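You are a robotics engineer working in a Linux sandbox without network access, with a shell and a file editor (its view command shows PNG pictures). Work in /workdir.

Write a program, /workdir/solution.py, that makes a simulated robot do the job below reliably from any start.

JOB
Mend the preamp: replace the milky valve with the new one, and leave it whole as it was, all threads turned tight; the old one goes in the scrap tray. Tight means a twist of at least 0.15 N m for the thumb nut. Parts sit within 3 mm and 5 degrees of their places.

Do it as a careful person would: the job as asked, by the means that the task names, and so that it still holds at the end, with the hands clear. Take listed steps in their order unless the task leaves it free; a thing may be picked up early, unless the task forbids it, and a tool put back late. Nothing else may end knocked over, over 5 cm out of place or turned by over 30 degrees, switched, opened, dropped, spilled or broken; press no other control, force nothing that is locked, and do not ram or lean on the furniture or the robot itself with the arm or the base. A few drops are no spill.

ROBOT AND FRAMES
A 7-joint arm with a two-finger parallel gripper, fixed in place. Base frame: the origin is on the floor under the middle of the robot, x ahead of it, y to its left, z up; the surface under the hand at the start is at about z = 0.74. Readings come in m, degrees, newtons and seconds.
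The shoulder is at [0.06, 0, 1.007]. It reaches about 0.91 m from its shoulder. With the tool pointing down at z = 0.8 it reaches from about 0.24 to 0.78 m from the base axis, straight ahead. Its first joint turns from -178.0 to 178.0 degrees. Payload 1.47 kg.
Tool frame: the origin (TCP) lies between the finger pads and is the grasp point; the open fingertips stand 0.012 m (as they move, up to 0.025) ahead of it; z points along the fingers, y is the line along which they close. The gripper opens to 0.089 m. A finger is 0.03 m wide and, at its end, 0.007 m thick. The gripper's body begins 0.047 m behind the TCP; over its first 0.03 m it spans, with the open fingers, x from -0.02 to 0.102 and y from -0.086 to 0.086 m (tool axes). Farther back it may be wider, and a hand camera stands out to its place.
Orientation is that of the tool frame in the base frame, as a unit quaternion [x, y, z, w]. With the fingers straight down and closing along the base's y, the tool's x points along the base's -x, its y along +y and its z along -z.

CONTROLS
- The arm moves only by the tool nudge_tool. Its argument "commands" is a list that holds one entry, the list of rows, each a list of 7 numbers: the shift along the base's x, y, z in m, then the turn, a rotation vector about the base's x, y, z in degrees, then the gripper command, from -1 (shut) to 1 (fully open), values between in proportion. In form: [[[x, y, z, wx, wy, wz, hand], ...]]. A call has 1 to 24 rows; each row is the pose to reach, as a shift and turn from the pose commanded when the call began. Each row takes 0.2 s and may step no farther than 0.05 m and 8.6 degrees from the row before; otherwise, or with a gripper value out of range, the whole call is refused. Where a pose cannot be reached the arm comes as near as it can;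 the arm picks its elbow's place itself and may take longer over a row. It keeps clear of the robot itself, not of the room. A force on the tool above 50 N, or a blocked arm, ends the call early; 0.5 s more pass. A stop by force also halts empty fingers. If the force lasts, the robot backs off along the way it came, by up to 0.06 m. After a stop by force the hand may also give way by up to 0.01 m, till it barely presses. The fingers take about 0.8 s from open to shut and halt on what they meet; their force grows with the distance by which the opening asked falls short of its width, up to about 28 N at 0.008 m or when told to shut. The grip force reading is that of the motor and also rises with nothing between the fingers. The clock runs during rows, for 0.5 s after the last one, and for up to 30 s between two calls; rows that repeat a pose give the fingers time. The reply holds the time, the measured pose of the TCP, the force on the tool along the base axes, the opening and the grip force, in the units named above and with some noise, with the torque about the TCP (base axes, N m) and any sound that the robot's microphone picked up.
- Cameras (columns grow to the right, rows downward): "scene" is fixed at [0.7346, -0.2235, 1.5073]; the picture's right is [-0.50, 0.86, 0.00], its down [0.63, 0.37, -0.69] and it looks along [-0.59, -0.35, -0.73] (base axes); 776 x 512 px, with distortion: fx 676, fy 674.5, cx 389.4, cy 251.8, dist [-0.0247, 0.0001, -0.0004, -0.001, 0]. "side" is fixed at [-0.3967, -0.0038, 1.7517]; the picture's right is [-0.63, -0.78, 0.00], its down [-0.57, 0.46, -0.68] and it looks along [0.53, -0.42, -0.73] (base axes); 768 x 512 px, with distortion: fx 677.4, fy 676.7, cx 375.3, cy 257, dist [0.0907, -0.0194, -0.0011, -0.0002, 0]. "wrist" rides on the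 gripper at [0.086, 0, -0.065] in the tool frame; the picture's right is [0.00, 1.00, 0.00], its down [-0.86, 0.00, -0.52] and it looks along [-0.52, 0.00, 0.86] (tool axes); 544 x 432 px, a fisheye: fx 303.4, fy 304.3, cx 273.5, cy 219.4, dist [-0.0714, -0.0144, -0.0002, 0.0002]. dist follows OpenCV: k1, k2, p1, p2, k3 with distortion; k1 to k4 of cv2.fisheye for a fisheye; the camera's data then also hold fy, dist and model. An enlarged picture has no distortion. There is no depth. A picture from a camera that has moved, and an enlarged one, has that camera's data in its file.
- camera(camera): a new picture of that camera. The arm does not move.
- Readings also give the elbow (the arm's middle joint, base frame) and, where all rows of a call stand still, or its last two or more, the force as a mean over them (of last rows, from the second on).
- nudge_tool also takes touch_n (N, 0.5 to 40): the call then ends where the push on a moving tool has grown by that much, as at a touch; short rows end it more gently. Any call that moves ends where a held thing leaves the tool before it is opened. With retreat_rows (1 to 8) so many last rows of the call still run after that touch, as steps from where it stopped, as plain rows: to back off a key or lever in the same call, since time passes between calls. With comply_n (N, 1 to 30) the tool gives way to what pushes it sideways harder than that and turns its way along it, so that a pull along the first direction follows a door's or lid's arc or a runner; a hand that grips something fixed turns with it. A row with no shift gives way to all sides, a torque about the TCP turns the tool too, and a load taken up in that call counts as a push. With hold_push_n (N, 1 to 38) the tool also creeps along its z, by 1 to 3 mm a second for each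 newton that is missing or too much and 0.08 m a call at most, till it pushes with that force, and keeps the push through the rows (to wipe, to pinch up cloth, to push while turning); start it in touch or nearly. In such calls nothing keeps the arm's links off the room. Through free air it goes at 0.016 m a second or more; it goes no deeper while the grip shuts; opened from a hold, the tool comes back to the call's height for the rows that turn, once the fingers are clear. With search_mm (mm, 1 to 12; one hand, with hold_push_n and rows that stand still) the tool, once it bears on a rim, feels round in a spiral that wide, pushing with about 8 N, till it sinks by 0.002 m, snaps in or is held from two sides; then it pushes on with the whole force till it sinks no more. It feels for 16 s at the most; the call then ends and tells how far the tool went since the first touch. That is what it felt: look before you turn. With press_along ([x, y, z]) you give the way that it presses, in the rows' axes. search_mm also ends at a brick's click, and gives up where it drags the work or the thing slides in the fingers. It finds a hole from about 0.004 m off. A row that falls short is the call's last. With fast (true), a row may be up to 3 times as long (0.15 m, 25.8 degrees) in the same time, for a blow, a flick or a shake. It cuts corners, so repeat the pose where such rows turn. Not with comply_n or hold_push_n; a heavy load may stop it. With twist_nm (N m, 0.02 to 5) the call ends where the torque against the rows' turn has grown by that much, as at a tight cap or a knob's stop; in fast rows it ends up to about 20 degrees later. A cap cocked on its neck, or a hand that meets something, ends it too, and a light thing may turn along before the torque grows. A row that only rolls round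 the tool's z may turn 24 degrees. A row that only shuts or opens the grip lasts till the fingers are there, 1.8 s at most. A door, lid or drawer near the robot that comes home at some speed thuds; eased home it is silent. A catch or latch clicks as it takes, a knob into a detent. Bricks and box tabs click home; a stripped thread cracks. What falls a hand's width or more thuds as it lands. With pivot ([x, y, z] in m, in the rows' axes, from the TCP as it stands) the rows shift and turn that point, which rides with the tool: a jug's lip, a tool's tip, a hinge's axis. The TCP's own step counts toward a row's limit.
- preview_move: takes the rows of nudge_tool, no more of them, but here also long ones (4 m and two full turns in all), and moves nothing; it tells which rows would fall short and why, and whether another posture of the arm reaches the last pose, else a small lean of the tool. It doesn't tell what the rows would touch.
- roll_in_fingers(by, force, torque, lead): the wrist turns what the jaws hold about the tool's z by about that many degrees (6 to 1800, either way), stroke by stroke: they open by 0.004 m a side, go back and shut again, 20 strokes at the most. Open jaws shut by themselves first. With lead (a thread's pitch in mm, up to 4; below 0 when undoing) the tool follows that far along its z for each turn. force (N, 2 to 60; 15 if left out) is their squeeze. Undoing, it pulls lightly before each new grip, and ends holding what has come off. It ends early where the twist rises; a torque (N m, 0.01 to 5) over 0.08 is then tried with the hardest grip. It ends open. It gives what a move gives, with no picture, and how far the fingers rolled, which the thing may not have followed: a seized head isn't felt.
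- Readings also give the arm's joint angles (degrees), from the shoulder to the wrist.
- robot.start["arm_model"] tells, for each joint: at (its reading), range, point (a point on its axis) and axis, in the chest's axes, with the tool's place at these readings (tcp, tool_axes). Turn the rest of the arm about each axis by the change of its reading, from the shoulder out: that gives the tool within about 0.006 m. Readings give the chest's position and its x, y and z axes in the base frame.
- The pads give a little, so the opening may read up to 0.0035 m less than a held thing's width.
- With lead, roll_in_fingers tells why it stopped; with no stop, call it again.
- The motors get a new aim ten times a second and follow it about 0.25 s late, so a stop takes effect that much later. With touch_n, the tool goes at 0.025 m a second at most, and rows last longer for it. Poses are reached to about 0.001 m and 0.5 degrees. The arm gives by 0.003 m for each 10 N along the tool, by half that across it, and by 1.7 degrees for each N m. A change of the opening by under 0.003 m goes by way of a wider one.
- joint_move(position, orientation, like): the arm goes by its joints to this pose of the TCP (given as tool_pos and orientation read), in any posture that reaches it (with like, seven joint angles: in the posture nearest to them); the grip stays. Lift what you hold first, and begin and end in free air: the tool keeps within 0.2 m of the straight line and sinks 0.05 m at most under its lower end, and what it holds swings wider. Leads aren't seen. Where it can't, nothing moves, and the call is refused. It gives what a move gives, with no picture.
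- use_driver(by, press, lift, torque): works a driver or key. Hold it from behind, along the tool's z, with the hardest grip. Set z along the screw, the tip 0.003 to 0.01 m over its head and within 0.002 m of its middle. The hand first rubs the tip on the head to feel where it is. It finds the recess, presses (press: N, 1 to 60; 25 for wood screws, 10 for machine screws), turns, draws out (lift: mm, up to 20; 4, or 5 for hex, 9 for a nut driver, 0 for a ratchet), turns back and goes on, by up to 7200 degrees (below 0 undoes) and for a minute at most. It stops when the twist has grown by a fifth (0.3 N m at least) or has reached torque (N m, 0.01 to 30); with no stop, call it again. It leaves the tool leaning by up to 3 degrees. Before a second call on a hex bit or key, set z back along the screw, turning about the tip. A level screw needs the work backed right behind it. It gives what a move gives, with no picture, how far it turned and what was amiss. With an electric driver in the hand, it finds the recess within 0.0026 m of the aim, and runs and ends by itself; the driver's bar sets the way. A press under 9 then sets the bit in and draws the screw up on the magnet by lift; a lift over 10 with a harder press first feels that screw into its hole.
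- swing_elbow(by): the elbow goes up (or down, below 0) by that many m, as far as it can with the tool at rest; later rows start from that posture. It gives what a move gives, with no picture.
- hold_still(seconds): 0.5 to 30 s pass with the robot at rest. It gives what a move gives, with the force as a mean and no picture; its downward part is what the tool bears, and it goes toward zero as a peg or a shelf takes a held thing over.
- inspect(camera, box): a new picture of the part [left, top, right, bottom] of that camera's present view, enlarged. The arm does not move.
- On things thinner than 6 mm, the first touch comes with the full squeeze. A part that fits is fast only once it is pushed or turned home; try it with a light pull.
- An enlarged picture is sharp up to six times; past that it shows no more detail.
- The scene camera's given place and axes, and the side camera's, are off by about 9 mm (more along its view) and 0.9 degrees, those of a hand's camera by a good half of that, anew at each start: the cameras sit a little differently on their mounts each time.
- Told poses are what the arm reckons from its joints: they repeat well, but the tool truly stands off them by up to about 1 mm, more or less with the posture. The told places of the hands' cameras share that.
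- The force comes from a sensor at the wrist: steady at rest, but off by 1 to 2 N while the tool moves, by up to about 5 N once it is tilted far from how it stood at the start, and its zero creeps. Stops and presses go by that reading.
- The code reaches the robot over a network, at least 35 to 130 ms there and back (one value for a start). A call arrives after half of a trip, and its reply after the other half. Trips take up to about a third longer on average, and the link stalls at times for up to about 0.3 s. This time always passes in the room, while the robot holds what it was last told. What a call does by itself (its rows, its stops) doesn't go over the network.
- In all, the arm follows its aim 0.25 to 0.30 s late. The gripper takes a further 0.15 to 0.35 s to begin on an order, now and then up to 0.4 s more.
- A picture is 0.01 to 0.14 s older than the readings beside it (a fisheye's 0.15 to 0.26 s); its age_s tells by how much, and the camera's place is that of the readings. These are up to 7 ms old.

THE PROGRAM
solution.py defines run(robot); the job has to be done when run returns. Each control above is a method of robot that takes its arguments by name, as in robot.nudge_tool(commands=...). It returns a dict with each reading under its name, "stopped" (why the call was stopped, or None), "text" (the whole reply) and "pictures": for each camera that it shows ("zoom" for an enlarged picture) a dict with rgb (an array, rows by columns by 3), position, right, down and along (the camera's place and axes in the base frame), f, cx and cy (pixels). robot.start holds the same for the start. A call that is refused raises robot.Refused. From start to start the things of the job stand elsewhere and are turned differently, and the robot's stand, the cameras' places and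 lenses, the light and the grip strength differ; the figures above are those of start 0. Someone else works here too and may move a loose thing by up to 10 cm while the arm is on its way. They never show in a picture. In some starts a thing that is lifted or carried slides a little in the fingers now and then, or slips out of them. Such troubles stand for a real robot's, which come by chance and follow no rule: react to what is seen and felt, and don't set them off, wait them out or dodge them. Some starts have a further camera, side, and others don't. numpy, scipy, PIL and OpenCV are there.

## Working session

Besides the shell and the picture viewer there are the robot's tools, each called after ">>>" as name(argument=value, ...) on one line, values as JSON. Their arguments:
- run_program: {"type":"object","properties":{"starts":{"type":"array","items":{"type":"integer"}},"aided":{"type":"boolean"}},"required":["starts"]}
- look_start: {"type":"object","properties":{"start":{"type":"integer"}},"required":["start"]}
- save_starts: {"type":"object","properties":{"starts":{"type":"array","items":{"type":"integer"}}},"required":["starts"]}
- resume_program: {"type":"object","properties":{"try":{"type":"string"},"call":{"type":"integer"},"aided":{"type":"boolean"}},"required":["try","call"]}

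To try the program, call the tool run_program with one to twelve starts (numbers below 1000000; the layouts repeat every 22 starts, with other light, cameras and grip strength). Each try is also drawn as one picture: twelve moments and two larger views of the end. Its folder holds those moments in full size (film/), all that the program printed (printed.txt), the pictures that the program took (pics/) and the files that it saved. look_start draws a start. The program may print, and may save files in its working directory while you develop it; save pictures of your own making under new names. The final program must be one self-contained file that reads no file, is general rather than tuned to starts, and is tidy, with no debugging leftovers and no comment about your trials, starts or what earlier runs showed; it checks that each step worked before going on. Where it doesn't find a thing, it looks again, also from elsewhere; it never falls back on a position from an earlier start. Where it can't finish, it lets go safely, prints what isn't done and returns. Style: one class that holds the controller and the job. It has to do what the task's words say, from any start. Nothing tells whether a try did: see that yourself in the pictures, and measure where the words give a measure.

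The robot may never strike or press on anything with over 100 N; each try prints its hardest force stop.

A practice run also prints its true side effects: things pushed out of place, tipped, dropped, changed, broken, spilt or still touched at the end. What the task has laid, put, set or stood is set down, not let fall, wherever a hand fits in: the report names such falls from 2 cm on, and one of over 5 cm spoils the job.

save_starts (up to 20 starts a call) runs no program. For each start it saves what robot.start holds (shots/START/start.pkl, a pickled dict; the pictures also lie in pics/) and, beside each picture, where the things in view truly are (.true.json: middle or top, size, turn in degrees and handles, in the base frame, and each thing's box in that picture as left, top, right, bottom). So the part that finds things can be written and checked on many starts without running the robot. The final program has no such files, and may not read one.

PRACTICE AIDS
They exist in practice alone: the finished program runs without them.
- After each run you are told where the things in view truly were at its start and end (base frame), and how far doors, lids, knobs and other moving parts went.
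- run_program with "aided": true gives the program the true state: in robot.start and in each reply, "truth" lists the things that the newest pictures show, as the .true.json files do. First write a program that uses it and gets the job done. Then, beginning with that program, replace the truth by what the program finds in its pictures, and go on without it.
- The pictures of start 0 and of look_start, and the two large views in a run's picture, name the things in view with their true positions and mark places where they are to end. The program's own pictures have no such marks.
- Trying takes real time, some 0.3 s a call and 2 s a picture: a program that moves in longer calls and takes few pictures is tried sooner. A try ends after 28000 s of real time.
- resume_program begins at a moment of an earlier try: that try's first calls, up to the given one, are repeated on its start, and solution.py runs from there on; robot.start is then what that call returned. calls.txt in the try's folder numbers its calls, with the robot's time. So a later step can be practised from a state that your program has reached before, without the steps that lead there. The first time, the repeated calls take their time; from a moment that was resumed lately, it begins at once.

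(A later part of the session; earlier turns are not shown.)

```bash
cd /workdir && cat src/b_class.py
```

```text
class Mender:
    """Holds the robot, what is known of the bench, and the steps of the job."""

    def __init__(self, robot):
        self.robot = robot
        self.readings = robot.start
        self.opening = robot.start['opening']
        self.chance = np.random.default_rng(0)
        self.lens = robot.start['pictures']['wrist']
        self.lens_in_tool = compose(invert(self.pose), told_pose(self.lens))
        self.mount = np.zeros(3), np.eye(3)     # the hand camera's true pose in its told one
        self.bench_colour = None
        self.preamp = None
        self.chart = None                       # the map's frame, heights and bare bench
        self.clutter = None                     # the first map's frame and heights
        self.fields = {}
        self.seats = {'guard': (GUARD_TOP * UP, np.eye(3))}
        for side, nut, valve in zip((-1, 1), NUTS, ('good valve', 'old valve')):
            self.seats[nut] = np.array([side * STUD_X, 0, GUARD_TOP + NUT_HEIGHT]), np.eye(3)
            self.seats[valve] = np.array([side * SOCKET_X, 0, CHASSIS_TOP]), turn('z', -90)
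        self.felt = {}                          # how far each stud is felt to be from where it is seen
        self.fitted = set(self.seats)
        self.loose = {'tray': None, 'new valve': None}
        self.traces = {}                        # where each loose part was last known for sure to be
        self.done = set()                       # the parts that were checked in their last place
        self.mistakes = []                      # places where a part seemed to be but was not
        self.held = None
        self.in_hand = None
        self.sounds = []

    # Moving

    @property
    def pose(self):
        return np.array(self.readings['tool_pos']), Rotation.from_quat(self.readings['orientation']).as_matrix()

    @property
    def roll(self):
        return self.readings['joint angles'][6]

    @property
    def push(self):
        """The upward force on the tool."""
        return self.readings.get('mean force', self.readings['ft_force'])[2]

    @property
    def yaw(self):
        """The bearing of the preamp's x."""
        return bearing(self.preamp[1][:, 0])

    def nudge(self, rows, **feel):
        """Runs rows of (shift, turn), notices a part that is lost, and tells whether something stopped them."""
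        hand = np.clip(2 * self.opening / FULL_OPENING - 1, -1, 1)
        commands = [[[float(value) for value in (*shift, *spin, hand)] for shift, spin in rows]]
        self.readings = self.robot.nudge_tool(commands=commands, **feel)
        self.sounds += [self.readings['heard']] if 'heard' in self.readings else []
        if self.held and self.readings['opening'] < width_of(self.held, self.in_hand[1]) - 0.008:
            name = self.release()
            raise RuntimeError(f'the {name} slipped out of the fingers')
        return bool(self.readings['stopped'])

    def shift(self, rise, count=1, rest=0, **feel):
        """Goes straight up or down from the pose that was last commanded."""
        rows = [(rise * UP * min(1, step / count), 0 * UP) for step in range(1, count + rest + 1)]
        return self.nudge(rows, **feel)

    def follow(self, poses, **feel):
        poses = poses + poses[-1:]
        for first in range(0, len(poses), 20):
            position, rotation = self.pose
            rows = [(pose[0] - position, Rotation.from_matrix(pose[1] @ rotation.T).as_rotvec(degrees=True))
                    for pose in poses[first:first + 20]]
            if self.nudge(rows, **feel):
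                require(feel, 'the arm met something')
                return True
        require(feel or np.linalg.norm(self.pose[0] - poses[-1][0]) < 0.01, 'the arm fell short')
        return False

    def move(self, goal, pace=0.04, **feel):
        """Goes to a pose in a straight line, so far a row."""
        return self.follow(straight_way(self.pose, goal, pace), **feel)

    def arc_to(self, goal):
        """Poses on the floor along an arc about the shoulder, turning the way that the last joint allows."""
        ends = []
        for (position, rotation), roll in ((self.pose, self.roll), (goal, roll_for(goal))):
            azimuth = bearing(position - SHOULDER)
            local = turn('z', -azimuth) @ rotation @ FINGERS_DOWN
            level = leaning(local, 0)
            heading = 180 - roll + wrap(bearing(level[:, 0]) - 180 + roll)
            tilt = Rotation.from_matrix(local @ level.T).as_rotvec(degrees=True)
            ends.append(np.array([azimuth, np.hypot(*(position - SHOULDER)[:2]), heading, *tilt]))
        change, most = ends[1] - ends[0], np.abs(ends).max(0)
        length = np.hypot(np.radians(change[0]) * most[1], change[1])
        tilting = np.linalg.norm(change[3:]) + abs(np.radians(change[0])) * np.linalg.norm(most[3:])
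        count = int(max(length / 0.04, (abs(change[0] + change[2]) + tilting) / 7.5)) + 2
        return [(SHOULDER * [1, 1, 0] + radius * turn('z', azimuth)[:, 0],
                 turn('z', azimuth) @ Rotation.from_rotvec(tilt, degrees=True).as_matrix() @ tool_down(heading))
                for azimuth, radius, heading, *tilt in np.linspace(*ends, count)]

    def travel(self, goal):
        """Goes up as far as the way needs, across, and down to a pose. What it carries stays low where it can."""
        if abs(self.readings['joint angles'][2]) > 55 and not self.held:
            self.rise()
        way = self.arc_to(goal)
        points = hand_points(max(self.opening, self.readings['opening']))
        if self.held:
            points = np.vstack([points, moved(self.in_hand, part_points(self.held, 0.012))])
        floor = BENCH + (0.02 if np.linalg.norm(way[-1][0] - way[0][0]) < 0.04 else 0.035 if self.held else 0.1)
        levels = [self.clear_level(pose, points, floor) for pose in way]
        levels[0], levels[-1] = max(levels[0], self.pose[0][2]), max(levels[-1], goal[0][2])
        levels = ndimage.maximum_filter1d(levels, 3 if self.held else 2 * len(way))
        path = [within_reach(raised(pose, level)) for pose, level in zip(way, levels)]
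        if levels[0] > self.pose[0][2] + 0.002:
            self.move(path[0])
        self.follow([pose for start, end in zip(path, path[1:]) for pose in straight_way(start, end, 0.043)])
        if np.linalg.norm(self.pose[0] - goal[0]) > 0.002:
            self.move(goal)

    def twist(self, angle, shift=0 * UP, **feel):
        """Rolls the hand about the vertical, with a slight shift on the way."""
        count = int(abs(angle) / 23.5) + 1
        return self.nudge([(share * shift, share * angle * UP) for share in np.arange(1, count + 1) / count], **feel)

    def draw_up(self, steps, limit):
        """Pulls what is gripped up by some steps; where that takes more than a force, goes back and says so."""
        for count, step in enumerate(steps, 1):
            self.shift(step, 2, rest=2)
            if self.push < -limit:
                self.shift(-sum(steps[:count]), 2)
                return False
        return True

    def set_fingers(self, opening):
        self.opening = opening
        self.shift(0)

    def rise(self):
        """Goes up clear of everything and takes the arm's plain posture, elbow up."""
        position, rotation = self.pose
        self.attempt(self.move, (np.array([*position[:2], max(position[2], CRUISE)]), rotation))
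        require(self.pose[0][2] > STUD_TOP + 0.06, 'the arm does not get clear of the bench')
        position, rotation = self.handy(np.array([*self.pose[0][:2], CRUISE]), heading_of(rotation))
        like = [bearing(position - SHOULDER), 0, 0, 100, 0, 90, roll_for((position, rotation))]
        self.readings = self.robot.joint_move(position=position.tolist(), like=[float(angle) for angle in like],
                                              orientation=Rotation.from_matrix(rotation).as_quat().tolist())

    @staticmethod
    def handy(position, heading, pitch=0.0):
        """A pose near the one asked for that the arm reaches with ease."""
        outward = (position - SHOULDER) * [1, 1, 0]
        position = position + unit(outward) * max(0.0, 0.3 - np.linalg.norm(outward))
        roll = np.clip(wrap(180 + bearing(outward) - heading), -150, 150)
        return within_reach((position, tool_down(180 + bearing(outward) - roll, pitch)))

    # Seeing

    def look(self, point=None, size=0.0, at_hand=False):
        """A view from the hand; if asked, enlarged round a point. A held part screens it unless it is looked at."""
        palm = box_points((-0.02, -0.04, -0.048), (0.045, 0.04, -0.046), 0.02)
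        screens = [moved(self.pose, box) for box in (palm, *finger_sections(self.readings['opening']))]
        if self.held and not at_hand:
            screens.append(moved(compose(self.pose, self.in_hand), 1.05 * part_points(self.held, 0.012)))
        if point is None:
            picture = self.robot.camera(camera='wrist')['pictures']['wrist']
        else:
            lens = dict(self.lens)
            lens['position'], lens['axes'] = compose(compose(self.pose, self.lens_in_tool), self.mount)
            half = min(lens['f'] * size / np.linalg.norm(point - lens['position']), 200)
            middle = np.clip(project(lens, point), half, np.array(lens['rgb'].shape[1::-1]) - half)
            box = [int(value) for value in (*(middle - half), *(middle + half))]
            picture = self.robot.inspect(camera='wrist', box=box)['pictures']['zoom']
        return make_view(picture, self.mount, self.bench_colour, screens)

    def face(self, point, heading, height=0.135):
        """Brings the hand camera to look at a point along a heading, from as near as there is room."""
        for lift in np.arange(height, 0.4, 0.02):
            pose = self.handy(point + lift * UP + (0.047 - 0.6 * lift) * turn('z', heading)[:, 0], heading)
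            if self.room([pose], hand_points(self.opening))[0] >= 0.02:
                break
        self.travel(pose)

    def find_preamp(self):
        """Finds the preamp roughly: in the first pictures, or else by looking round."""
        views = [make_view(picture, self.mount, None) for picture in self.robot.start['pictures'].values()]
        score, pose = max((match_preamp([view], self.pose[0], 0.6) for view in views), key=lambda match: match[0])
        here = bearing(self.pose[0] - SHOULDER)
        for azimuth in sorted(range(-160, 161, 40), key=lambda angle: abs(angle - here)):
            if score > 0.13:
                break
            self.travel(self.handy(SHOULDER * [1, 1, 0] + turn('z', azimuth) @ [0.45, 0, CRUISE], azimuth + 30))
            score, pose = match_preamp([self.look()], self.pose[0], 0.6)
        require(score > 0.13, 'the preamp is not in sight')
        self.preamp = pose

    def preamp_outline(self, eye, details):
        """The preamp as it now is, in its own frame."""
        return np.vstack([chassis_outline(eye, 'guard' in self.fitted)] + [
            placed(part_outline(name, eye - self.seats[name][0], details), *self.seats[name])
            for name in ('guard', *NUTS) if name in self.fitted])

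    def fit_preamp(self, views, pose, reaches, calibrate=False):
        """The preamp's pose in some views, from a guess, and the fit's quality; may correct the camera's mount too."""
        for details, stage in ((False, reaches[:-3]), (True, reaches[-3:])):
            pose, quality, change = fit_outline(views, lambda eye: self.preamp_outline(eye, details), pose,
                                                (0.01, 0.01, 0, 0, 0, 3), stage, calibrate)
            if calibrate:
                self.correct_mount(change, views)
        return pose, quality

    def correct_mount(self, change, views):
        self.mount = compose(self.mount, (change[:3], Rotation.from_rotvec(change[3:]).as_matrix()))
        for view in views:
            view['position'], view['axes'] = compose(view['told'], self.mount)

    def confirm_preamp(self, view):
        """Checks in one view that the preamp has not moved; with the guard off, fewer edges tell."""
        pose, quality = max((self.fit_preamp([view], self.preamp, (reach, 0.7 * reach, 0.002, 0.002, 0.0015))
                             for reach in (0.003, 0.006)), key=lambda fit: fit[1])
        limit = 0.0035 if 'guard' in self.fitted else 0.005
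        require(quality > 0.3 and apart('guard', pose, self.preamp) < limit, 'the preamp is not where it was')

    def survey(self):
        """Looks the bench over, finds the preamp and the loose parts, and maps the rest."""
        views, first = [], self.chart is None
        for x, y, heading, pitch in SURVEY:
            heading += self.yaw
            eye = moved(self.preamp, [x, y, 1.1]) + self.chance.uniform(-0.02, 0.02, 3) * [1, 1, 0]
            self.travel(self.handy(eye + 0.086 * turn('z', heading)[:, 0], heading, pitch))
            views.append(self.look())
        self.bench_colour = np.median([view['bench'] for view in views], 0)
        pose, quality = self.fit_preamp(views, self.preamp, (0.004, 0.003, 0.002, 0.0015))
        if first or quality < 0.4 or apart('guard', pose, self.preamp) > 0.0023:
            self.study_preamp(views, first)
        self.make_chart(views)

    def study_preamp(self, views, first):
        """Finds the preamp's exact pose from afar and then from close by; at first, the camera's mount with it."""
        match = match_preamp(views, self.preamp[0], 0.3, 'guard' in self.fitted)[1]
        reaches = 0.016, 0.01, 0.006, 0.004, 0.003, 0.002, 0.0015
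        if first:
            self.preamp, change = fit_nuts(views, match)
            self.correct_mount(change, views)
            pose, quality = self.fit_preamp(views, self.preamp, reaches[2:], True)
        else:
            pose, quality = max((self.fit_preamp(views, guess, reaches[skip:])
                                 for guess in (self.preamp, match) for skip in (0, 2)), key=lambda fit: fit[1])
        require(quality > 0.35, 'the preamp cannot be made out')
        close = []
        for x, heading in ((STUD_X, 180), (STUD_X, 270), (-STUD_X, 270), (-STUD_X, 0)):
            self.travel(self.handy(moved(pose, [x, 0, STUD_TOP + 0.07]), bearing(pose[1][:, 0]) + heading))
            close.append(self.look())
        pose, quality = self.fit_preamp(views + 2 * close, pose, (0.003, 0.002, 0.0015, 0.001), first)
        require(quality > 0.4, 'the preamp cannot be made out')
        if first or apart('guard', pose, self.preamp) > 0.0015:
            self.preamp, self.felt = pose, dict.fromkeys(NUTS, 0 * UP)

    def make_chart(self, views):
        volume = scan(views, self.preamp)
        clutter = np.full(volume['solid'].shape[1:], BENCH)
        if self.clutter:
            grid = plane(self.preamp[0], self.yaw, MAP_LOW, MAP_HIGH, CELL, BENCH)
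            clutter = self.clutter[1][cells(self.clutter[0], grid)]
        for name in NUTS:
            if name in self.fitted - self.done and not self.is_seated(name, views):
                self.note_loose(name, self.seat(name))
< truncated lines 269-628 >
...."""
        self.over_seat(name, grasp)
        self.grip(name, self.seat(name))
        if not self.draw_up(steps, limit):
            self.let_go()
            self.note_fitted(name)
            raise RuntimeError(f'the {name} is caught')

    def wind_back(self, name, roll, height):
        """Opens the fingers round a nut, turns the wrist back and grips again; returns the idle twist reading.

        The sideways push in the new grip tells where the stud really is.
        """
        self.set_fingers(width_of(name) + 0.01)
        idle = self.readings['moment'][2]
        self.twist(self.roll - roll, np.array([*self.nut_grasp(name, roll)[0][:2], height]) - self.pose[0])
        idle, free = (idle + self.readings['moment'][2]) / 2, self.readings['ft_force']
        self.set_fingers(0)
        require(abs(self.readings['opening'] - width_of(name)) < 0.004, f'the fingers missed the {name}')
        across = unit(self.pose[1][:, 1] * [1, 1, 0])
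        self.felt[name] = self.felt[name] + GIVE * (np.subtract(self.readings['ft_force'], free) @ across) * across
        return idle

    def turn_nut(self, name, way, height, centring, **feel):
        """One stroke on a nut, off (1) or on (-1); if asked, after a crosswise grip that centres the hand."""
        for roll in [STROKE / 2 - 90] * centring + [STROKE / 2]:
            self.wind_back(name, way * roll, height)
        return self.twist(way * STROKE, way * LEAD * UP, **feel)

    def seat_held(self, target, force, miss):
        """Brings the held part down on its seat; where it stops by more than miss too high, feels for the way in."""
        gap = self.lower(target, force)
        if gap > miss:
            self.nudge([(0 * UP, 0 * UP)] * 2, hold_push_n=force, search_mm=4)
            gap = self.gap_to(target)
        return gap

    # The job

    def take_off_nut(self, name):
        self.over_seat(name, self.nut_grasp(name, 80))
        for stroke in range(12):
            self.turn_nut(name, 1, self.seat(name)[0][2] + NUT_GRIP + min(stroke, 6) * LEAD, stroke < 2)
            if stroke >= 4 and self.draw_up((0.003, 0.003, 0.004), 3.5):
                self.grip(name, (self.pose[0] - NUT_GRIP * UP, np.eye(3)))
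                self.park()
                return
        raise RuntimeError(f'the {name} does not come off')

    def in_the_way(self, name):
        """Whether a loose part lies on the guard, or higher than the chassis while the guard is off."""
        height = middle_of(name, self.loose[name])[2] if self.loose.get(name) else BENCH
        return height > (GUARD_TOP if 'guard' in self.fitted else CHASSIS_TOP)

    def put_aside(self, name):
        self.pick_up(name, functools.partial(suits_righting, name))
        self.park()

    def take_off_guard(self):
        self.take_out('guard', self.choose_grasp('guard', self.seat('guard')), (0.004, 0.005, 0.006), 7)
        self.move(raised(self.pose, 0.05), 0.015)
        self.park()

    def find_milky_valve(self):
        """Tells the valves apart by their domes, and keeps the milky one's seat for the new one."""
        names, views = ('good valve', 'old valve'), []
        for heading in (50, 130):
            self.face(moved(self.preamp, [0, 0, CHASSIS_TOP + 0.07]), self.yaw + heading)
            views.append(self.look())
        self.confirm_preamp(views[-1])
        dome = template('old valve')[0][-1][1]
        good, old = (np.nanmean(seen(views, 'light', moved(self.seat(name), dome))) for name in names)
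        require(abs(good - old) > 0.5, 'neither valve looks milky')
        if good > old:
            self.seats.update(zip(names, (self.seats['old valve'], self.seats['good valve'])))
        self.seats['new valve'] = self.seats['old valve']

    def pull_valve(self, name, merit=None):
        self.take_out(name, self.choose_grasp(name, self.seat(name), merit), (0.004,) * 4, 16)

    def way_in(self, name):
        """The tool poses that bring a held valve between the studs from the preamp's front to over its socket."""
        position, rotation = self.tool_for(raised(self.seat(name), 0.07))
        return [(position - 0.095 * self.preamp[1][:, 1], rotation), (position, rotation)]

    def in_tray(self):
        """Whether the old valve rests inside the tray's rim."""
        if not (self.loose.get('old valve') and self.loose['tray']):
            return False
        ends = moved(compose(invert(self.loose['tray']), self.loose['old valve']), [0.01 * UP, 0.07 * UP])
        return (np.abs(ends[:, :2]) < TRAY_HALF).all()

    def see_tray(self):
        require(self.loose['tray'], 'the tray was not found')
        self.face(self.loose['tray'][0], heading_of(self.pose[1]), 0.18)
        self.locate('tray', [self.look()])

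    def scrap_old_valve(self):
        name = 'old valve'
        if not self.in_tray():
            self.see_tray()
            if name in self.fitted:
                self.pull_valve(name)
                for pose in self.way_in(name)[::-1]:
                    self.move(pose)
            else:
                self.examine(name)
                self.pick_up(name)
            self.lay_in_tray()
        self.see_tray()
        self.locate(name, [self.look()], 0.02)
        require(self.in_tray(), 'the old valve is not in the tray')
        self.done.add(name)

    def examine(self, name):
        """Goes round a loose valve till its pose is sure; tells whether its stripe was seen."""
        require(self.loose[name], f'the {name} was not found')
        views, start = [], np.clip(self.roll, -135, 135)
        rolls = sorted((-135, -45, 45, 135), key=lambda roll: abs(roll - start))
        for roll in rolls:
            middle = moved(self.loose[name], 0.04 * UP)
            self.face(middle, 180 + bearing(middle - SHOULDER) - roll)
            views.append(self.look(middle, 0.07))
            if len(views) > 1:
                pose = self.locate(name, views)
                if name == 'old valve' or lean(pose[1]) > 45:
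                    return False
                pose = with_stripe(views, pose)
                if pose:
                    self.loose[name] = pose
                    return True
        return False

    def suits_socket(self, grasp, pose):
        """The merit of a grasp of the new valve that clears its neighbours in the socket and shows its stripe."""
        tool = compose(self.seat('new valve'), compose(invert(pose), grasp))
        heading = wrap(heading_of(tool[1]) - self.yaw)
        return 1.5 * (tilt_of(tool) < 5 and reachable(*tool)) * np.sqrt(ramp(abs(abs(heading - 90) - 51), 11, 3))

    def fetch_new_valve(self):
        """Brings the new valve over its socket, standing it elsewhere first if the grip on it needs that."""
        name = 'new valve'
        for _ in range(4):
            striped = self.examine(name)
            self.pick_up(name, self.suits_socket if striped else functools.partial(suits_righting, name))
            if striped and self.suits_socket(self.pose, compose(self.pose, self.in_hand)) > 0:
                view = self.check_hand()
                angle = stripe_angle(view, compose(self.pose, self.in_hand))
                if angle is not None and abs(angle) < 12:
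                    self.in_hand = turned(self.in_hand, angle)
                    front, over = self.way_in(name)
                    self.travel(front)
                    self.move(over)
                    return
            self.park()
        raise RuntimeError('the new valve cannot be gripped for its socket')

    def insert_new_valve(self):
        name = 'new valve'
        target = self.seat(name)
        self.move(self.tool_for(raised(target, 0.06)), 0.02)
        self.confirm_preamp(self.look())
        socket = raised(target, SOCKET_TOP - CHASSIS_TOP)
        found, quality = fit_part([self.look(socket[0], 0.03)], 'socket', socket, socket,
                                  (0.001, 0.001, 0, 0, 0, 0), (0.003, 0.0015, 0.001, 0.0006))
        if quality > 0.5:
            target = target[0] + found[0] - socket[0], target[1]
        self.check_hand()
        self.move(self.tool_for(raised(target, 0.04)))
        self.move(self.tool_for(raised(target, 0.018)), 0.01, touch_n=5)
        self.sounds = []
        gap = self.seat_held(target, 10, 0.007)
        if gap < 0.009 and 'snap' not in self.sounds:
            gap = self.lower(target, 15)
        require('snap' in self.sounds or gap < 0.003, 'the new valve does not go into its socket')
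        self.let_go()
        self.note_fitted(name)

    def fit_new_valve(self):
        """Plugs the new valve in, and again if its stripe, seen from the front, is not over the socket's mark."""
        name = 'new valve'
        if name not in self.fitted:
            self.fetch_new_valve()
            self.insert_new_valve()
        for _ in range(3):
            seat = self.seat(name)
            base = moved(seat, 0.022 * UP)
            self.face(base, bearing(seat[1][:, 0]) + 180)
            error = stripe_error(self.look(base, 0.035), seat)
            if error is not None and abs(error) < 2.8:
                self.done.add(name)
                return
            self.pull_valve(name, self.suits_socket)
            require(error is not None, 'the stripe of the new valve is not in sight')
            self.in_hand = turned(self.in_hand, error)
            self.insert_new_valve()
        raise RuntimeError('the stripe of the new valve is not over the mark')

    def refit_guard(self):
        name = 'guard'
        target = self.seat(name)
        self.face(moved(self.preamp, CHASSIS_TOP * UP), heading_of(self.pose[1]), 0.2)
        self.confirm_preamp(self.look())
        self.pick_upright(name)
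        self.travel(self.tool_for(raised(target, 0.08)))
        self.check_hand()
        self.move(self.tool_for(raised(target, 0.07)))
        self.move(self.tool_for(raised(target, 0.014)), 0.01, touch_n=5)
        require(self.seat_held(target, 5, 0.008) < 0.008, 'the guard does not go over the studs')
        self.let_go()
        found, quality = fit_part([self.look()], name, target, target, (0.002, 0.002, 0.004, 2, 2, 1),
                                  (0.006, 0.003, 0.002, 0.001))
        require(quality > 0.4 and apart(name, found, target) < 0.004, 'the guard is not home')
        self.note_fitted(name)
        self.done.add(name)

    def start_nut(self, name):
        """Takes a nut and puts it on the end of its stud."""
        self.face(self.seat(name)[0], heading_of(self.pose[1]), 0.1)
        self.confirm_preamp(self.look())
        self.pick_upright(name)
        position = self.seat(name)[0] + self.felt[name] + 0.006 * UP
        tool = self.nut_grasp(name, -100)[1]
        self.travel(self.tool_for((position + 0.025 * UP, tool @ self.in_hand[1])))
        self.check_hand()
        target = position, tool @ self.in_hand[1]
        self.move(self.tool_for(raised(target, 0.009)))
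        require(self.seat_held(target, 5, 0.0007) < 0.0007, f'the {name} does not go on its stud')
        self.note_fitted(self.release())

    def refit_nut(self, name):
        if name in self.fitted:
            self.over_seat(name, raised(self.nut_grasp(name, -140), 0.003))
        else:
            self.start_nut(name)
        height = self.pose[0][2]
        for stroke in range(14):
            stopped = self.turn_nut(name, -1, height, stroke in (1, 2), twist_nm=0.1)
            height = max(min(height, self.pose[0][2]), self.seat(name)[0][2] + NUT_GRIP)
            if stopped and self.tighten(name, height) >= TIGHT + 0.04:
                break
        else:
            raise RuntimeError(f'the {name} does not get tight')
        self.set_fingers(width_of(name) + 0.014)
        self.move(raised(self.pose, HOVER), 0.02)
        self.done.add(name)

    def tighten(self, name, height):
        """Turns a nut on in small steps, with a new grip where the fingers slip; returns the twist that it took."""
        most = 0.0
        for _ in range(3):
            idle, twists = self.wind_back(name, min(self.roll - 7, 80), height), [0.0]
            while len(twists) < 15 and max(twists) - 0.08 < twists[-1] < WELL_TIGHT:
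                self.twist(-4)
                twists.append(self.readings['moment'][2] - idle)
            most = max(most, *twists)
            if not 0.08 < most < WELL_TIGHT:
                break
        return most

    def stand_clear(self):
        """Sets down what is in the hand and goes up out of the way."""
        if self.held:
            if self.draw_up((0.004, 0.005, 0.006), 10):
                self.move(raised(self.pose, HOVER), 0.015)
                self.park()
            else:
                self.let_go()
        if self.opening == 0:
            self.set_fingers(self.readings['opening'] + 0.012)
        self.rise()

    def recover(self):
        """Gets back to an empty hand and a fresh map."""
        self.stand_clear()
        self.set_fingers(FULL_OPENING)
        if not self.chart:
            self.find_preamp()
        self.survey()

    def steps_left(self):
        """What remains of the job, in order: its words, its method and that method's arguments."""
        mended = 'new valve' in self.done
        steps = [(not self.chart, 'find the preamp', self.recover),
                 *[(self.in_the_way(name), f'clear the loose {name} away', self.put_aside, name)
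                   for name in (*NUTS, 'guard')],
                 *[(nut in self.fitted and not mended, f'take off the {nut}', self.take_off_nut, nut) for nut in NUTS],
                 ('guard' in self.fitted and not mended, 'take off the guard', self.take_off_guard),
                 ('new valve' not in self.seats, 'find the milky valve', self.find_milky_valve),
                 ('old valve' not in self.done, 'put the milky valve in the scrap tray', self.scrap_old_valve),
                 (not mended, 'fit the new valve', self.fit_new_valve),
                 ('guard' not in self.done, 'refit the guard', self.refit_guard),
                 *[(nut not in self.done, f'refit and tighten the {nut}', self.refit_nut, nut) for nut in NUTS]]
        return [step[1:] for step in steps if step[0]]

    def attempt(self, step, *arguments):
        """Runs a step and tells whether it worked."""
        try:
            step(*arguments)
        except (RuntimeError, self.robot.Refused) as setback:
            print(f'Setback: {setback}.')
            return False
        return True

    def run(self):
        setbacks, worked = 0, True
        while self.steps_left() and setbacks < MOST_SETBACKS:
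            worked = self.attempt(*self.steps_left()[0][1:]) if worked else self.attempt(self.recover)
            setbacks += not worked
        if not self.attempt(self.stand_clear):
            self.attempt(self.stand_clear)
        left = [step[0] for step in self.steps_left()]
        print(f'Not done: {"; ".join(left)}.' if left else 'The preamp is mended.')


def run(robot):
    Mender(robot).run()
```

```bash
cd /workdir && cat src/a_head.py
```

```text
"""Mend the preamp: swap the milky valve for the new one and close everything up again.

Lengths are in m and angles in degrees. A pose is a pair (position, rotation matrix).
The preamp's frame lies on the floor under the middle of its guard: x runs along the
guard, y from the preamp's front to its back.
"""
import functools
import itertools

import cv2
import numpy as np
from scipy import ndimage, optimize
from scipy.spatial.transform import Rotation

# The robot.
SHOULDER = np.array([0.06, 0.0, 1.007])
FULL_OPENING = 0.089
FINGERTIP, PAD = 0.0247, 0.0127     # ahead of the TCP, with the fingers nearly shut
# A finger's sections: where each begins and ends, back from the tip, and how thick it is there.
FINGER = (((0, 0.016), (0.008, 0.008)), ((0.016, 0.04), (0.015, 0.016)), ((0.04, 0.082), (0.018, 0.054)))
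WRIST_REACH = 0.638         # from the shoulder to the wrist joint
ROLL_LIMIT = 163.0          # of the last joint
GIVE = 0.0002               # of the hand to the side, for each N
CRUISE = 1.16               # a height of the TCP that clears everything on the bench
FINGERS_DOWN = np.diag([-1.0, 1.0, -1.0])
UP = np.array([0.0, 0.0, 1.0])

# The parts.
NUTS = ('left nut', 'right nut')
BENCH = 0.74
CHASSIS_TOP = BENCH + 0.046
SOCKET_TOP = BENCH + 0.059
GUARD_TOP = BENCH + 0.144
STUD_TOP = BENCH + 0.154
STUD_X, SOCKET_X = 0.068, 0.026
TRANSFORMER = (-0.045, 0.059)
GUARD_HALF, GUARD_HEIGHT = (0.08, 0.026), 0.049
APRON, POSTS, BAR_RADIUS = 0.0115, (-0.0755, -0.052, 0, 0.052, 0.0755), 0.0017     # of the guard's two fences
NUT_RADIUS, NUT_HEIGHT, THREAD_PITCH = 0.0121, 0.016, 0.0008
HEAD_HEIGHT, COLLAR_RADIUS = 0.011, 0.0055
TIPPED = 37                 # the lean of a nut that rests on its collar and its rim
VALVE_RADIUS, VALVE_LENGTH = 0.0146, 0.085
BASE_RADIUS, BASE_SPAN = 0.0156, (0.013, 0.032)     # the valve's base, from the spigot's tip
STRIPE_RADIUS, STRIPE_SPAN = 0.0159, (0.017, 0.028)
LYING = 91.5                # the lean of a valve that lies on its side
PROPPED = (25, 48, 70, 112, 135, 155)       # leans at which a fallen valve is looked for
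TRAY_HALF, TRAY_HEIGHT, TRAY_FLOOR = (0.0425, 0.0625), 0.028, 0.004
TIGHT, WELL_TIGHT = 0.15, 0.24      # N m: what is asked, and what is aimed for

# The work.
NUT_GRIP, VALVE_GRIP = 0.0115, 0.069    # the TCP over a nut's top, and over a valve's tip
STROKE = 324.0              # of the wrist on a thread
LEAD = THREAD_PITCH * STROKE / 360
MOST_SETBACKS = 14
HOVER = 0.06                # from where a part is looked at before it is gripped
# Where the hand camera surveys the bench from, in the preamp's frame: x, y, heading and pitch.
SURVEY = ((-0.3, -0.08, 0, 0), (-0.05, -0.08, 0, 0), (0.2, -0.08, 0, 0),
          (0.3, 0.12, 270, 20), (0.05, 0.15, 270, 20), (-0.2, 0.15, 270, 20),
          (-0.1, -0.08, 180, 0), (0.2, -0.1, 180, 0), (0.42, -0.1, 180, 0))

# The map of the bench: its cell size and its extent in the preamp's frame.
CELL = 0.004
MAP_LOW, MAP_HIGH = np.array([-0.48, -0.36]), np.array([0.48, 0.36])
LEVELS = BENCH + 0.006 + 0.008 * np.arange(36)

# Channel weights that make an outline a rising edge, going from the part outward.
DARK = np.array([1.0, 1.0, 1.0]) / 3
BRASS = np.array([-0.5, -0.5, 1.0])
MILKY = np.array([0.4, 0.4, -1.1])
TEAL = np.array([1.0, -0.5, -0.5])
RED = np.array([-0.4, 1.0, 0.0])


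def require(condition, setback):
    """A setback ends the present attempt at a step."""
    if not condition:
        raise RuntimeError(setback)


def turn(axis, angle):
    """Rotation matrix about 'x', 'y' or 'z'."""
    c, s = np.cos(np.radians(angle)), np.sin(np.radians(angle))
    rows = {'x': [[1, 0, 0], [0, c, -s], [0, s, c]],
            'y': [[c, 0, s], [0, 1, 0], [-s, 0, c]],
            'z': [[c, -s, 0], [s, c, 0], [0, 0, 1]]}
    return np.array(rows[axis])


def wrap(angle):
    return (angle + 180) % 360 - 180


def bearing(vector):
    return np.degrees(np.arctan2(vector[1], vector[0]))


def unit(vector):
    return vector / (np.linalg.norm(vector, axis=-1, keepdims=True) + 1e-12)


def ramp(value, zero, one):
    return np.clip((value - zero) / (one - zero), 0, 1)


def tool_down(heading, pitch=0.0):
    """The fingers down and the hand camera looking along heading; a pitch raises the camera."""
    return turn('z', heading) @ turn('y', pitch) @ FINGERS_DOWN


def heading_of(rotation):
    return bearing(rotation[:, 1]) - 90


def compose(outer, inner):
    return outer[0] + outer[1] @ inner[0], outer[1] @ inner[1]


def invert(pose):
    return -pose[1].T @ pose[0], pose[1].T


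def raised(pose, height):
    return pose[0] + height * UP, pose[1]


def turned(pose, angle):
    """A pose turned about its own z."""
    return pose[0], pose[1] @ turn('z', angle)


def leaning(rotation, angle):
    """The rotation after the smallest turn that leaves its z so far from upright."""
    axis = unit(np.cross(rotation[:, 2], UP))
    return Rotation.from_rotvec(axis * (lean(rotation) - angle), degrees=True).as_matrix() @ rotation


def lean(rotation):
    """How far the z of a rotation is from upright."""
    return np.degrees(np.arccos(np.clip(rotation[2, 2], -1, 1)))


def tilt_of(tool):
    """How far the fingers of a tool pose are from pointing straight down."""
    return lean(tool[1] @ FINGERS_DOWN)


def arm_posture(positions, rotations):
    """With the elbow up: the wrist's distance from the shoulder, and the angles of the last three joints."""
    along = rotations[..., 2]
    flange = positions - 0.247 * along - SHOULDER
    offset = unit(flange * [1, 1, 0])
    for _ in range(5):
        wrist = flange - 0.076 * offset
        distance, outward = np.linalg.norm(wrist, axis=-1), unit(wrist * [1, 1, 0])
        slope = np.arcsin(wrist[..., 2] / distance) - 0.2225 - np.arccos(
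            np.clip((distance ** 2 + 0.351 ** 2 - 0.298 ** 2) / (2 * 0.351 * distance), -1, 1))
        forearm = np.cos(slope)[..., None] * outward + np.sin(slope)[..., None] * UP
        cosine = (forearm * along).sum(-1)
        offset = unit(forearm - cosine[..., None] * along)
    swivel = np.arccos(np.clip((unit(np.cross(forearm, along)) * np.cross(UP, outward)).sum(-1), -1, 1))
    roll = np.arctan2(-(offset * rotations[..., 1]).sum(-1), (offset * rotations[..., 0]).sum(-1))
    return distance, *np.degrees([swivel, np.arccos(np.clip(cosine, -1, 1)), roll])


def roll_for(tool):
    return arm_posture(*tool)[3]


def reachable(positions, rotations):
    """Whether the arm takes these poses with its wrist well away from its limits."""
    distance, swivel, bend, roll = arm_posture(positions, rotations)
    return (distance < WRIST_REACH) & (distance > 0.125) & (swivel < 70) & (bend > 14) & (np.abs(roll) < ROLL_LIMIT)


def within_reach(pose):
    """The pose, drawn toward the shoulder as far as the arm's length asks for."""
    position, rotation = pose
    inward = unit((SHOULDER - position) * [1, 1, 0])
    for _ in range(4):
        position = position + inward * max(0.0, arm_posture(position, rotation)[0] - WRIST_REACH)
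    return position, rotation


def straight_way(start, goal, pace):
    """The poses after start on the straight way to a goal, so far apart."""
    shift, spin = goal[0] - start[0], Rotation.from_matrix(goal[1] @ start[1].T).as_rotvec()
    count = int(max(np.linalg.norm(shift) / pace, np.degrees(np.linalg.norm(spin)) / 7.6)) + 1
    return [within_reach((start[0] + share * shift, Rotation.from_rotvec(share * spin).as_matrix() @ start[1]))
            for share in np.arange(1, count + 1) / count]


def box_points(low, high, spacing):
    """Points on the faces of a box."""
    ticks = [np.linspace(a, b, max(2, int(np.ceil((b - a) / spacing)) + 1)) for a, b in zip(low, high)]
    points = np.array(list(itertools.product(*ticks)))
    return points[(np.isclose(points, low) | np.isclose(points, high)).any(1)]


def finger_sections(opening):
    """Points on each section of the two fingers, in the tool frame."""
    tip = FINGERTIP - 0.0127 * ramp(opening, 0.04, FULL_OPENING) ** 2
    sections = []
    for (ends, thickness), side in itertools.product(FINGER, (-1, 1)):
        x, y, back = box_points((-0.015, 0, ends[0]), (0.015, thickness[1], ends[1]), 0.01).T
        y = y * np.interp(back, ends, thickness) / thickness[1]
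        sections.append(np.stack([x, side * (opening / 2 + y), tip - back], 1))
    return sections


@functools.lru_cache(maxsize=8)
def hand_points(opening):
    """Points on the fingers, the hand, its camera and the wrist, in the tool frame."""
    return np.vstack([*finger_sections(opening),
                      box_points((-0.022, -0.07, -0.077), (0.022, 0.07, -0.047), 0.016),
                      box_points((-0.04, -0.06, -0.1), (0.04, 0.06, -0.077), 0.024),
                      box_points((0.04, -0.022, -0.12), (0.104, 0.022, -0.047), 0.016),
                      box_points((-0.06, -0.06, -0.29), (0.06, 0.06, -0.1), 0.032)])


def project(view, points, mount=None):
    """Pixels of base-frame points; mount is a further shift and turn of the camera."""
    local = (np.asarray(points) - view['position']) @ view['axes']
    if mount is not None:
        local = (local - mount[:3]) @ Rotation.from_rotvec(mount[3:]).as_matrix()
    x, y, z = local[..., 0], local[..., 1], local[..., 2]
    k = view.get('dist', np.zeros(4))
    if view.get('model') == 'fisheye':
        radius = np.hypot(x, y) + 1e-12
        angle = np.arctan2(radius, z)
        scale = np.where(angle < 1.2, angle * np.polyval([*k[3::-1], 1], angle ** 2), 9) / radius
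    else:
        z = np.maximum(z, 1e-6)
        scale = np.polyval([k[1], k[0], 1], np.minimum((x * x + y * y) / (z * z), 1)) / z
    return np.stack([view['cx'] + view['f'] * x * scale,
                     view['cy'] + view.get('fy', view['f']) * y * scale], -1)


def sample(image, pixels):
    """Image values at an array of pixels; NaN outside the image."""
    grid = np.clip(pixels.reshape(-1, pixels.shape[-2], 2), -9, 9999).astype(np.float32)
    values = cv2.remap(image, grid, None, cv2.INTER_LINEAR, borderValue=(np.nan,) * 4)
    return values.reshape(pixels.shape[:-1] + image.shape[2:])


def colour_maps(rgb, bench=None):
    """Soft maps of the materials in a picture, judged against the colour of the bench.

    Returns the maps and the bench's two log colour ratios, which are found unless given.
    """
    logs = np.log(cv2.GaussianBlur(rgb.astype(np.float32), (0, 0), 0.9) + 4)
    red, blue, light = logs[..., 0] - logs[..., 1], logs[..., 2] - logs[..., 1], logs.mean(2)
    bright = light >= np.percentile(light, 50)
    if bench is None:
        woody = bright & (red > 0.05) & (red < -0.85 * blue) & (blue < -0.2) & (blue > -0.9)
        bench = np.median([red[woody], blue[woody]], 1) if woody.any() else np.array([0.2, -0.4])
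    red, blue = red - float(bench[0]), blue - float(bench[1])
    tint = ramp(np.abs(red + 0.4 * blue), 0.085, 0.05) * ramp(blue, 0.15, 0.08) * ramp(blue, -0.32, -0.22)
    lit = bright & (tint > 0.5)
    light = light - float(np.median(light[lit] if lit.any() else light[bright]))
    teal = ramp(red, -0.19, -0.25) * ramp(light, -2.2, -1.7) * ramp(blue, 0.55, 0.45)
    glare = ramp(light, 0.05, 0.2) * ramp(blue, 0.2, 0.1) * ramp(red, 0.0, -0.06) * (1 - tint)
    wood = tint * ramp(light, -1.0, -0.7)
    dimmed = cv2.morphologyEx(light, cv2.MORPH_BLACKHAT, cv2.getStructuringElement(cv2.MORPH_ELLIPSE, (21, 21)))
    maps = {'wood': wood,
            'even wood': wood * ramp(dimmed, 0.2, 0.1),
            'brass': np.maximum(ramp(blue, -0.25, -0.45) * ramp(red, 0.45, 0.3), glare),
            'red': ramp(red, 0.35, 0.55),
            'teal': teal,
            'dark': ramp(light, -0.6, -1.1) * ramp(red, 0.3, 0.15) * ramp(blue, -0.35, -0.2) * (1 - teal),
            'white': ramp(blue, 0.12, 0.2) * ramp(light, -0.75, -0.4) * ramp(np.abs(red + 0.12), 0.12, 0.08),
            'light': light}
    return maps, bench


def told_pose(picture):
    return np.array(picture['position']), np.stack([picture['right'], picture['down'], picture['along']], 1)


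def make_view(picture, mount, bench, screens=()):
    """A picture with its camera's true pose and its material maps; clouds of points screen parts of it."""
    view = dict(picture, told=told_pose(picture))
    view['position'], view['axes'] = compose(view['told'], mount)
    maps, view['bench'] = colour_maps(picture['rgb'], bench)
    gains = np.exp([view['bench'][0], 0, view['bench'][1]]).astype(np.float32)
    maps['balanced'] = cv2.GaussianBlur(picture['rgb'].astype(np.float32), (0, 0), 0.7) / gains
    hidden = np.zeros(picture['rgb'].shape[:2], np.uint8)
    if picture.get('model') == 'fisheye':
        hidden = 1 - cv2.circle(hidden, (int(picture['cx']), int(picture['cy'])), int(0.88 * picture['f']), 1, -1)
    for cloud in screens:
        cv2.fillConvexPoly(hidden, cv2.convexHull(project(view, cloud).astype(np.int32)), 1)
    for name, image in maps.items():
        image[hidden > 0] = np.nan
        view[name] = image
    return view


def plane(centre, yaw, low, high, cell, z):
    """A level grid of base-frame points; columns run along the turned x, rows along y."""
    x, y = np.meshgrid(np.arange(low[0], high[0] + 1e-9, cell), np.arange(low[1], high[1] + 1e-9, cell))
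    return np.dstack([x, y, 0 * x]) @ turn('z', yaw).T + [centre[0], centre[1], z]


def seen(views, material, points):
    """For each view, how much the points look like a material; NaN where they are not in sight."""
    return np.stack([sample(view[material], project(view, points)) for view in views])


def agreed(values, share):
    """The value that lies a share of the way up among the views that see a point."""
    count = np.isfinite(values).sum(0)
    rank = (share * np.maximum(count - 1, 0) + 0.5).astype(int)
    return np.nan_to_num(np.take_along_axis(np.sort(values, 0), rank[None], 0)[0])


def patch(cell, yaw, half, centre=(0, 0), rounding=0.0, rim=0.0):
    """An averaging kernel over a turned, rounded rectangle, or over a rim of that width round it."""
    reach = int(np.hypot(abs(centre[0]) + half[0], abs(centre[1]) + half[1]) / cell + rim / cell) + 2
    local = plane((0, 0), -yaw, [-reach * cell] * 2, [reach * cell] * 2, cell, 0)[..., :2]
    beyond = np.abs(local - centre) - half + rounding
    distance = np.linalg.norm(np.maximum(beyond, 0), axis=2) + np.minimum(beyond.max(2), 0) - rounding
    kernel = ramp(distance, rim + cell / 2, rim - cell / 2)
    if rim:
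        kernel = kernel - ramp(distance, cell / 2, -cell / 2)
    return (kernel / kernel.sum()).astype(np.float32)


def average(image, kernel):
    return cv2.filter2D(image.astype(np.float32), -1, kernel, borderType=cv2.BORDER_CONSTANT)


def peaks(score, count, apart):
    """The rows and columns of the highest peaks of a score map, some cells apart."""
    score = score.astype(np.float32)
    found = []
    for _ in range(count):
        row, column = np.unravel_index(np.argmax(score), score.shape)
        found.append((row, column))
        cv2.circle(score, (int(column), int(row)), int(apart), -9.0, -1)
    return found


def arc(centre, radius, weights, count=16, span=(0, 360)):
    """Outline points of a level circle, a row each: point, tangent, outward way, channel weights."""
    angles = np.radians(span[0] + (span[1] - span[0]) * (np.arange(count) + 0.5) / count)
    outward = np.stack([np.cos(angles), np.sin(angles), 0 * angles], 1)
    return np.hstack([centre + radius * outward, np.cross(UP, outward), outward, np.tile(weights, (count, 1))])


def rectangle(centre, half, weights, counts):
    """Outline points of a level rectangle, with so many on each side along x and along y."""
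    rows = []
    for along, side in itertools.product((0, 1), (-1, 1)):
        tangent, outward = np.eye(3)[along], side * np.eye(3)[1 - along]
        for share in (np.arange(counts[along]) + 0.5) / counts[along] * 1.8 - 0.9:
            point = centre + share * half[along] * tangent + half[1 - along] * outward
            rows.append([*point, *tangent, *outward, *weights])
    return np.array(rows)


def aside(eye, radius):
    """How far round an upright cylinder a camera at eye sees to either side."""
    return np.degrees(np.arccos(min(1.0, radius / (np.hypot(*eye[:2]) + 1e-9))))


def flanks(eye, radius, heights, weights):
    """Outline points at some heights on the two sides of an upright cylinder, for a camera at eye."""
    ways = [turn('z', bearing(eye) + side * aside(eye, radius))[:, 0] for side in (-1, 1)]
    return np.array([[*(radius * way + height * UP), *UP, *way, *weights] for way in ways for height in heights])


def placed(outline, position, rotation):
    """An outline moved from its part's frame into the base frame."""
    vectors = outline[:, :9].reshape(-1, 3) @ rotation.T
    return np.hstack([vectors.reshape(-1, 9) + [*position, *[0] * 6], outline[:, 9:]])


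def beside(outline, eye, low, high):
    """The outline points that a camera at eye sees neither behind nor before a box."""
    crossings = (np.array([low, high]) - eye)[:, None] / (outline[:, :3] - eye)
    return outline[crossings.min(0).max(1) > crossings.max(0).min(1)]


def nut_outline(eye, bore, weights):
    """A nut's outline for a camera at eye, with its bore if asked. Its origin is the middle of its top face."""
    def rim(radius, height, facing, half=70):
        middle = bearing(-eye * steep * facing)
        points = arc(height * UP, radius, weights, 16, (middle - half, middle + half))
        points[:, 8] = facing
        return points

    steep = unit(eye + HEAD_HEIGHT / 2 * UP)[2]
    top, bottom = rim(NUT_RADIUS, 0, 1), rim(NUT_RADIUS, -HEAD_HEIGHT, -1)
    parts = [top if steep > 0 else bottom]
    if abs(steep) < 0.68:
        parts = [top, bottom[:4], bottom[-4:], flanks(eye, NUT_RADIUS, np.linspace(-0.002, -0.009, 5), weights)]
    if abs(steep) < 0.45:
        parts.append(rim(COLLAR_RADIUS, -NUT_HEIGHT, -1, 45))
    elif bore:
        parts.append(arc((steep < 0) * -NUT_HEIGHT * UP, 0.0026, DARK, 24))
    return np.vstack(parts)


def guard_outline(slots):
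    """The guard's top plate, whose middle is its origin: its rim and, if asked, its slots."""
    return np.vstack([rectangle(np.zeros(3), np.subtract(GUARD_HALF, 0.0002), DARK, (16, 6))]
                     + slots * [rectangle(np.array([x, 0, 0]), (0.0019, 0.0169), DARK, (1, 2))
                                for x in np.linspace(-0.045, 0.045, 10)])


def fence_outline(eye, posts):
    """The guard from its side or from below: its plate with the aprons, its rails and, if asked, its posts."""
    def bar(position, rotation, heights):
        return placed(flanks((eye - position) @ rotation, BAR_RADIUS, heights, DARK), position, rotation)

    parts, along = [], np.linspace(-0.07, 0.07, 12)
    for y in (-GUARD_HALF[1], GUARD_HALF[1]):
        for z, up in ((0, 1), (-APRON, -1)):
            parts.append([[x, y, z, 1, 0, 0, 0, np.sign(y), up, *DARK] for x in along])
        y -= np.sign(y) * BAR_RADIUS
        parts.append(bar(np.array([0, y, BAR_RADIUS - GUARD_HEIGHT]), turn('y', 90), along))
        parts += posts * [bar(np.array([x, y, 0]), np.eye(3), (-0.022, -0.036)) for x in POSTS]
    sides = beside(np.vstack(parts), eye, (-0.075, -0.0258, 0.0002 - APRON), (0.075, 0.0258, -0.0002))
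    return np.vstack([sides, rectangle(-0.001 * UP, GUARD_HALF, DARK, (0, 8 if eye[2] < -abs(eye[1]) else 1))])


def chassis_outline(eye, shut):
    """Those upper edges of the chassis that stand out against the bench, in the preamp's frame."""
    outline = rectangle(np.array([0, 0.02375, CHASSIS_TOP - 0.003]), (0.094, 0.05905), TEAL, (24, 16))
    outline = outline[((eye - outline[:, :3]) * outline[:, 6:9]).sum(1) < -0.004]
    guard = (-0.083, -0.029, GUARD_TOP - GUARD_HEIGHT), (0.083, 0.029, GUARD_TOP + NUT_HEIGHT)
    valves = (-0.042, -0.016, CHASSIS_TOP), (0.042, 0.016, CHASSIS_TOP + VALVE_LENGTH - 0.004)
    for low, high in (guard if shut else valves,
                      ((-0.077, 0.04, CHASSIS_TOP), (-0.013, 0.078, CHASSIS_TOP + 0.049)),
                      ((0.035, 0.047, CHASSIS_TOP), (0.065, 0.078, CHASSIS_TOP + 0.043))):
        outline = beside(outline, eye, low, high)
    return outline


def tray_outline(eye):
    """The tray against the bench: its foot on the near sides, its wider rim on the others."""
    foot = rectangle(np.zeros(3), np.subtract(TRAY_HALF, 0.0025), RED, (10, 14))
    rim = rectangle(TRAY_HEIGHT * UP, np.subtract(TRAY_HALF, 0.0007), RED, (10, 14))
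    return np.where(((eye - foot[:, :3]) * foot[:, 6:9]).sum(1, keepdims=True) > 0.02, foot, rim)


def socket_outline(eye, holes):
    """A socket's top face, which is its origin: its far rim and, if asked, its eight pin holes."""
    away = bearing(-eye)
    pins = [arc(turn('z', angle) @ [0.00873, 0, 0], 0.0014, DARK, 6) for angle in np.arange(22.5, 360, 45)]
    return np.vstack([arc(np.zeros(3), 0.018, -DARK, 24, (away - 80, away + 80))] + holes * pins)


def valve_outline(eye, glass):
    """A valve's outline for a camera at eye, with its glass if that has channel weights.

    Its origin is the spigot's tip, and its z points to the dome.
    """
    above = eye[2] > BASE_SPAN[0]
    middle, half = (bearing(eye), min(aside(eye, BASE_RADIUS) - 5, 65)) if above else (bearing(-eye), 65)
    rim = arc(BASE_SPAN[0] * UP, BASE_RADIUS - 0.0003, DARK, 20, (middle - half, middle + half))
    rim[:, 6:9] = (0.2 if above else -0.2) * rim[:, 6:9] - UP
    parts = [rim, flanks(eye, STRIPE_RADIUS, np.linspace(0.015, 0.03, 8), DARK)]
    if glass is not None:
        centre = (VALVE_LENGTH - VALVE_RADIUS) * UP
        sight = unit(eye - centre)
        across = unit(np.cross(UP, sight))
        frame = np.stack([np.cross(sight, across), -across, sight], 1)
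        parts += [placed(arc(np.zeros(3), VALVE_RADIUS, glass, 20, (-80, 80)), centre, frame),
                  flanks(eye, VALVE_RADIUS, np.linspace(0.04 if glass is DARK else 0.057, 0.07, 6), glass)]
    return np.vstack(parts)


def find_edges(view, outline, reach, mount):
    """Looks across each outline point for its edge: pixels, normals in m a pixel, and weights."""
    points = outline[:, :3]
    pixels, ahead, outside = (project(view, points + 1e-4 * step, mount)
                              for step in (0, outline[:, 3:6], outline[:, 6:9]))
    normals = unit((ahead - pixels)[:, ::-1] * [1, -1])
    normals *= np.sign((normals * (outside - pixels)).sum(1))[:, None]
    scale = view['f'] / np.linalg.norm(points - view['position'], axis=1)
    half = int(np.ceil(max(2.0, reach * np.median(scale)) * 2))
    steps = 0.5 * np.arange(-half - 1, half + 2)
    colours = sample(view['balanced'], pixels[:, None] + steps[:, None] * normals[:, None])
    profile = (colours * outline[:, None, 9:]).sum(2)
    slope, steps = np.nan_to_num(profile[:, 2:] - profile[:, :-2]), steps[1:-1]
    rows = np.arange(len(points))
    best = np.argmax(slope * np.exp(-0.5 * (steps / steps[-1]) ** 2), 1)
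    inside = (best > 0) & (best < len(steps) - 1)
    for _ in range(3):
        best = np.clip(best, 1, len(steps) - 2)
        before, here, after = (slope[rows, best + k] for k in (-1, 0, 1))
        offset = steps[best] + 0.25 * np.clip((before - after) / np.minimum(before - 2 * here + after, -1e-6), -2, 2)
        best = best + np.argmax([before, here, after], 0) - 1
    weights = inside * ramp(here, 0.8, 3.0)
    weights[np.isnan(profile[:, half + 1])] = np.nan
    return pixels + offset[:, None] * normals, normals / scale[:, None], weights


def fit_outline(views, outline, pose, spread, reaches, calibrate=False):
    """Fits a part's outline to the edges in some views.

    spread gives the expected errors of the pose: shifts along and turns about the part's axes.
    Returns the pose, the share of the outline that lies on edges and, if asked, the camera's mount.
    """
    scales = np.array([*spread[:3], *np.radians(spread[3:])] + calibrate * ([0.01] * 3 + [0.015] * 3))

    def unpack(state):
        change = state * scales
        rotation = pose[1] @ Rotation.from_rotvec(change[3:6]).as_matrix()
        return pose[0] + pose[1] @ change[:3], rotation, change[6:] if calibrate else None

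    def misses(state):
        position, rotation, mount = unpack(state)
        return np.concatenate([
            ((project(view, shape[:, :3] @ rotation.T + position, mount) - pixels) * normals).sum(1)
            for view, shape, pixels, normals, _ in matches])

    state = np.zeros(len(scales))
    for reach in reaches:
        position, rotation, mount = unpack(state)
        shapes = [(view, outline((view['position'] - position) @ rotation)) for view in views]
        matches = [(view, shape, *find_edges(view, placed(shape, position, rotation), reach, mount))
                   for view, shape in shapes if len(shape)]
        if not matches:
            return pose, 0.0, mount
        weights = np.concatenate([match[4] for match in matches])
        noise = max(reach / 4, 0.0002)
        for _ in range(3):
            miss = misses(state)
            slopes = np.stack([(misses(state + step) - miss) / 1e-3 for step in 1e-3 * np.eye(len(state))], 1)
            trust = np.nan_to_num(weights) / (noise ** 2 + miss ** 2) / 4
            state = state - np.linalg.solve(slopes.T @ (slopes * trust[:, None]) + np.eye(len(state)),
                                            slopes.T @ (trust * miss) + state)
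    in_sight = np.isfinite(weights)
    on_edge = np.nan_to_num(weights) * (np.abs(misses(state)) < 0.7 * reaches[-1])
    position, rotation, mount = unpack(state)
    return (position, rotation), on_edge.sum() / max(in_sight.sum(), len(weights) / 3), mount
```

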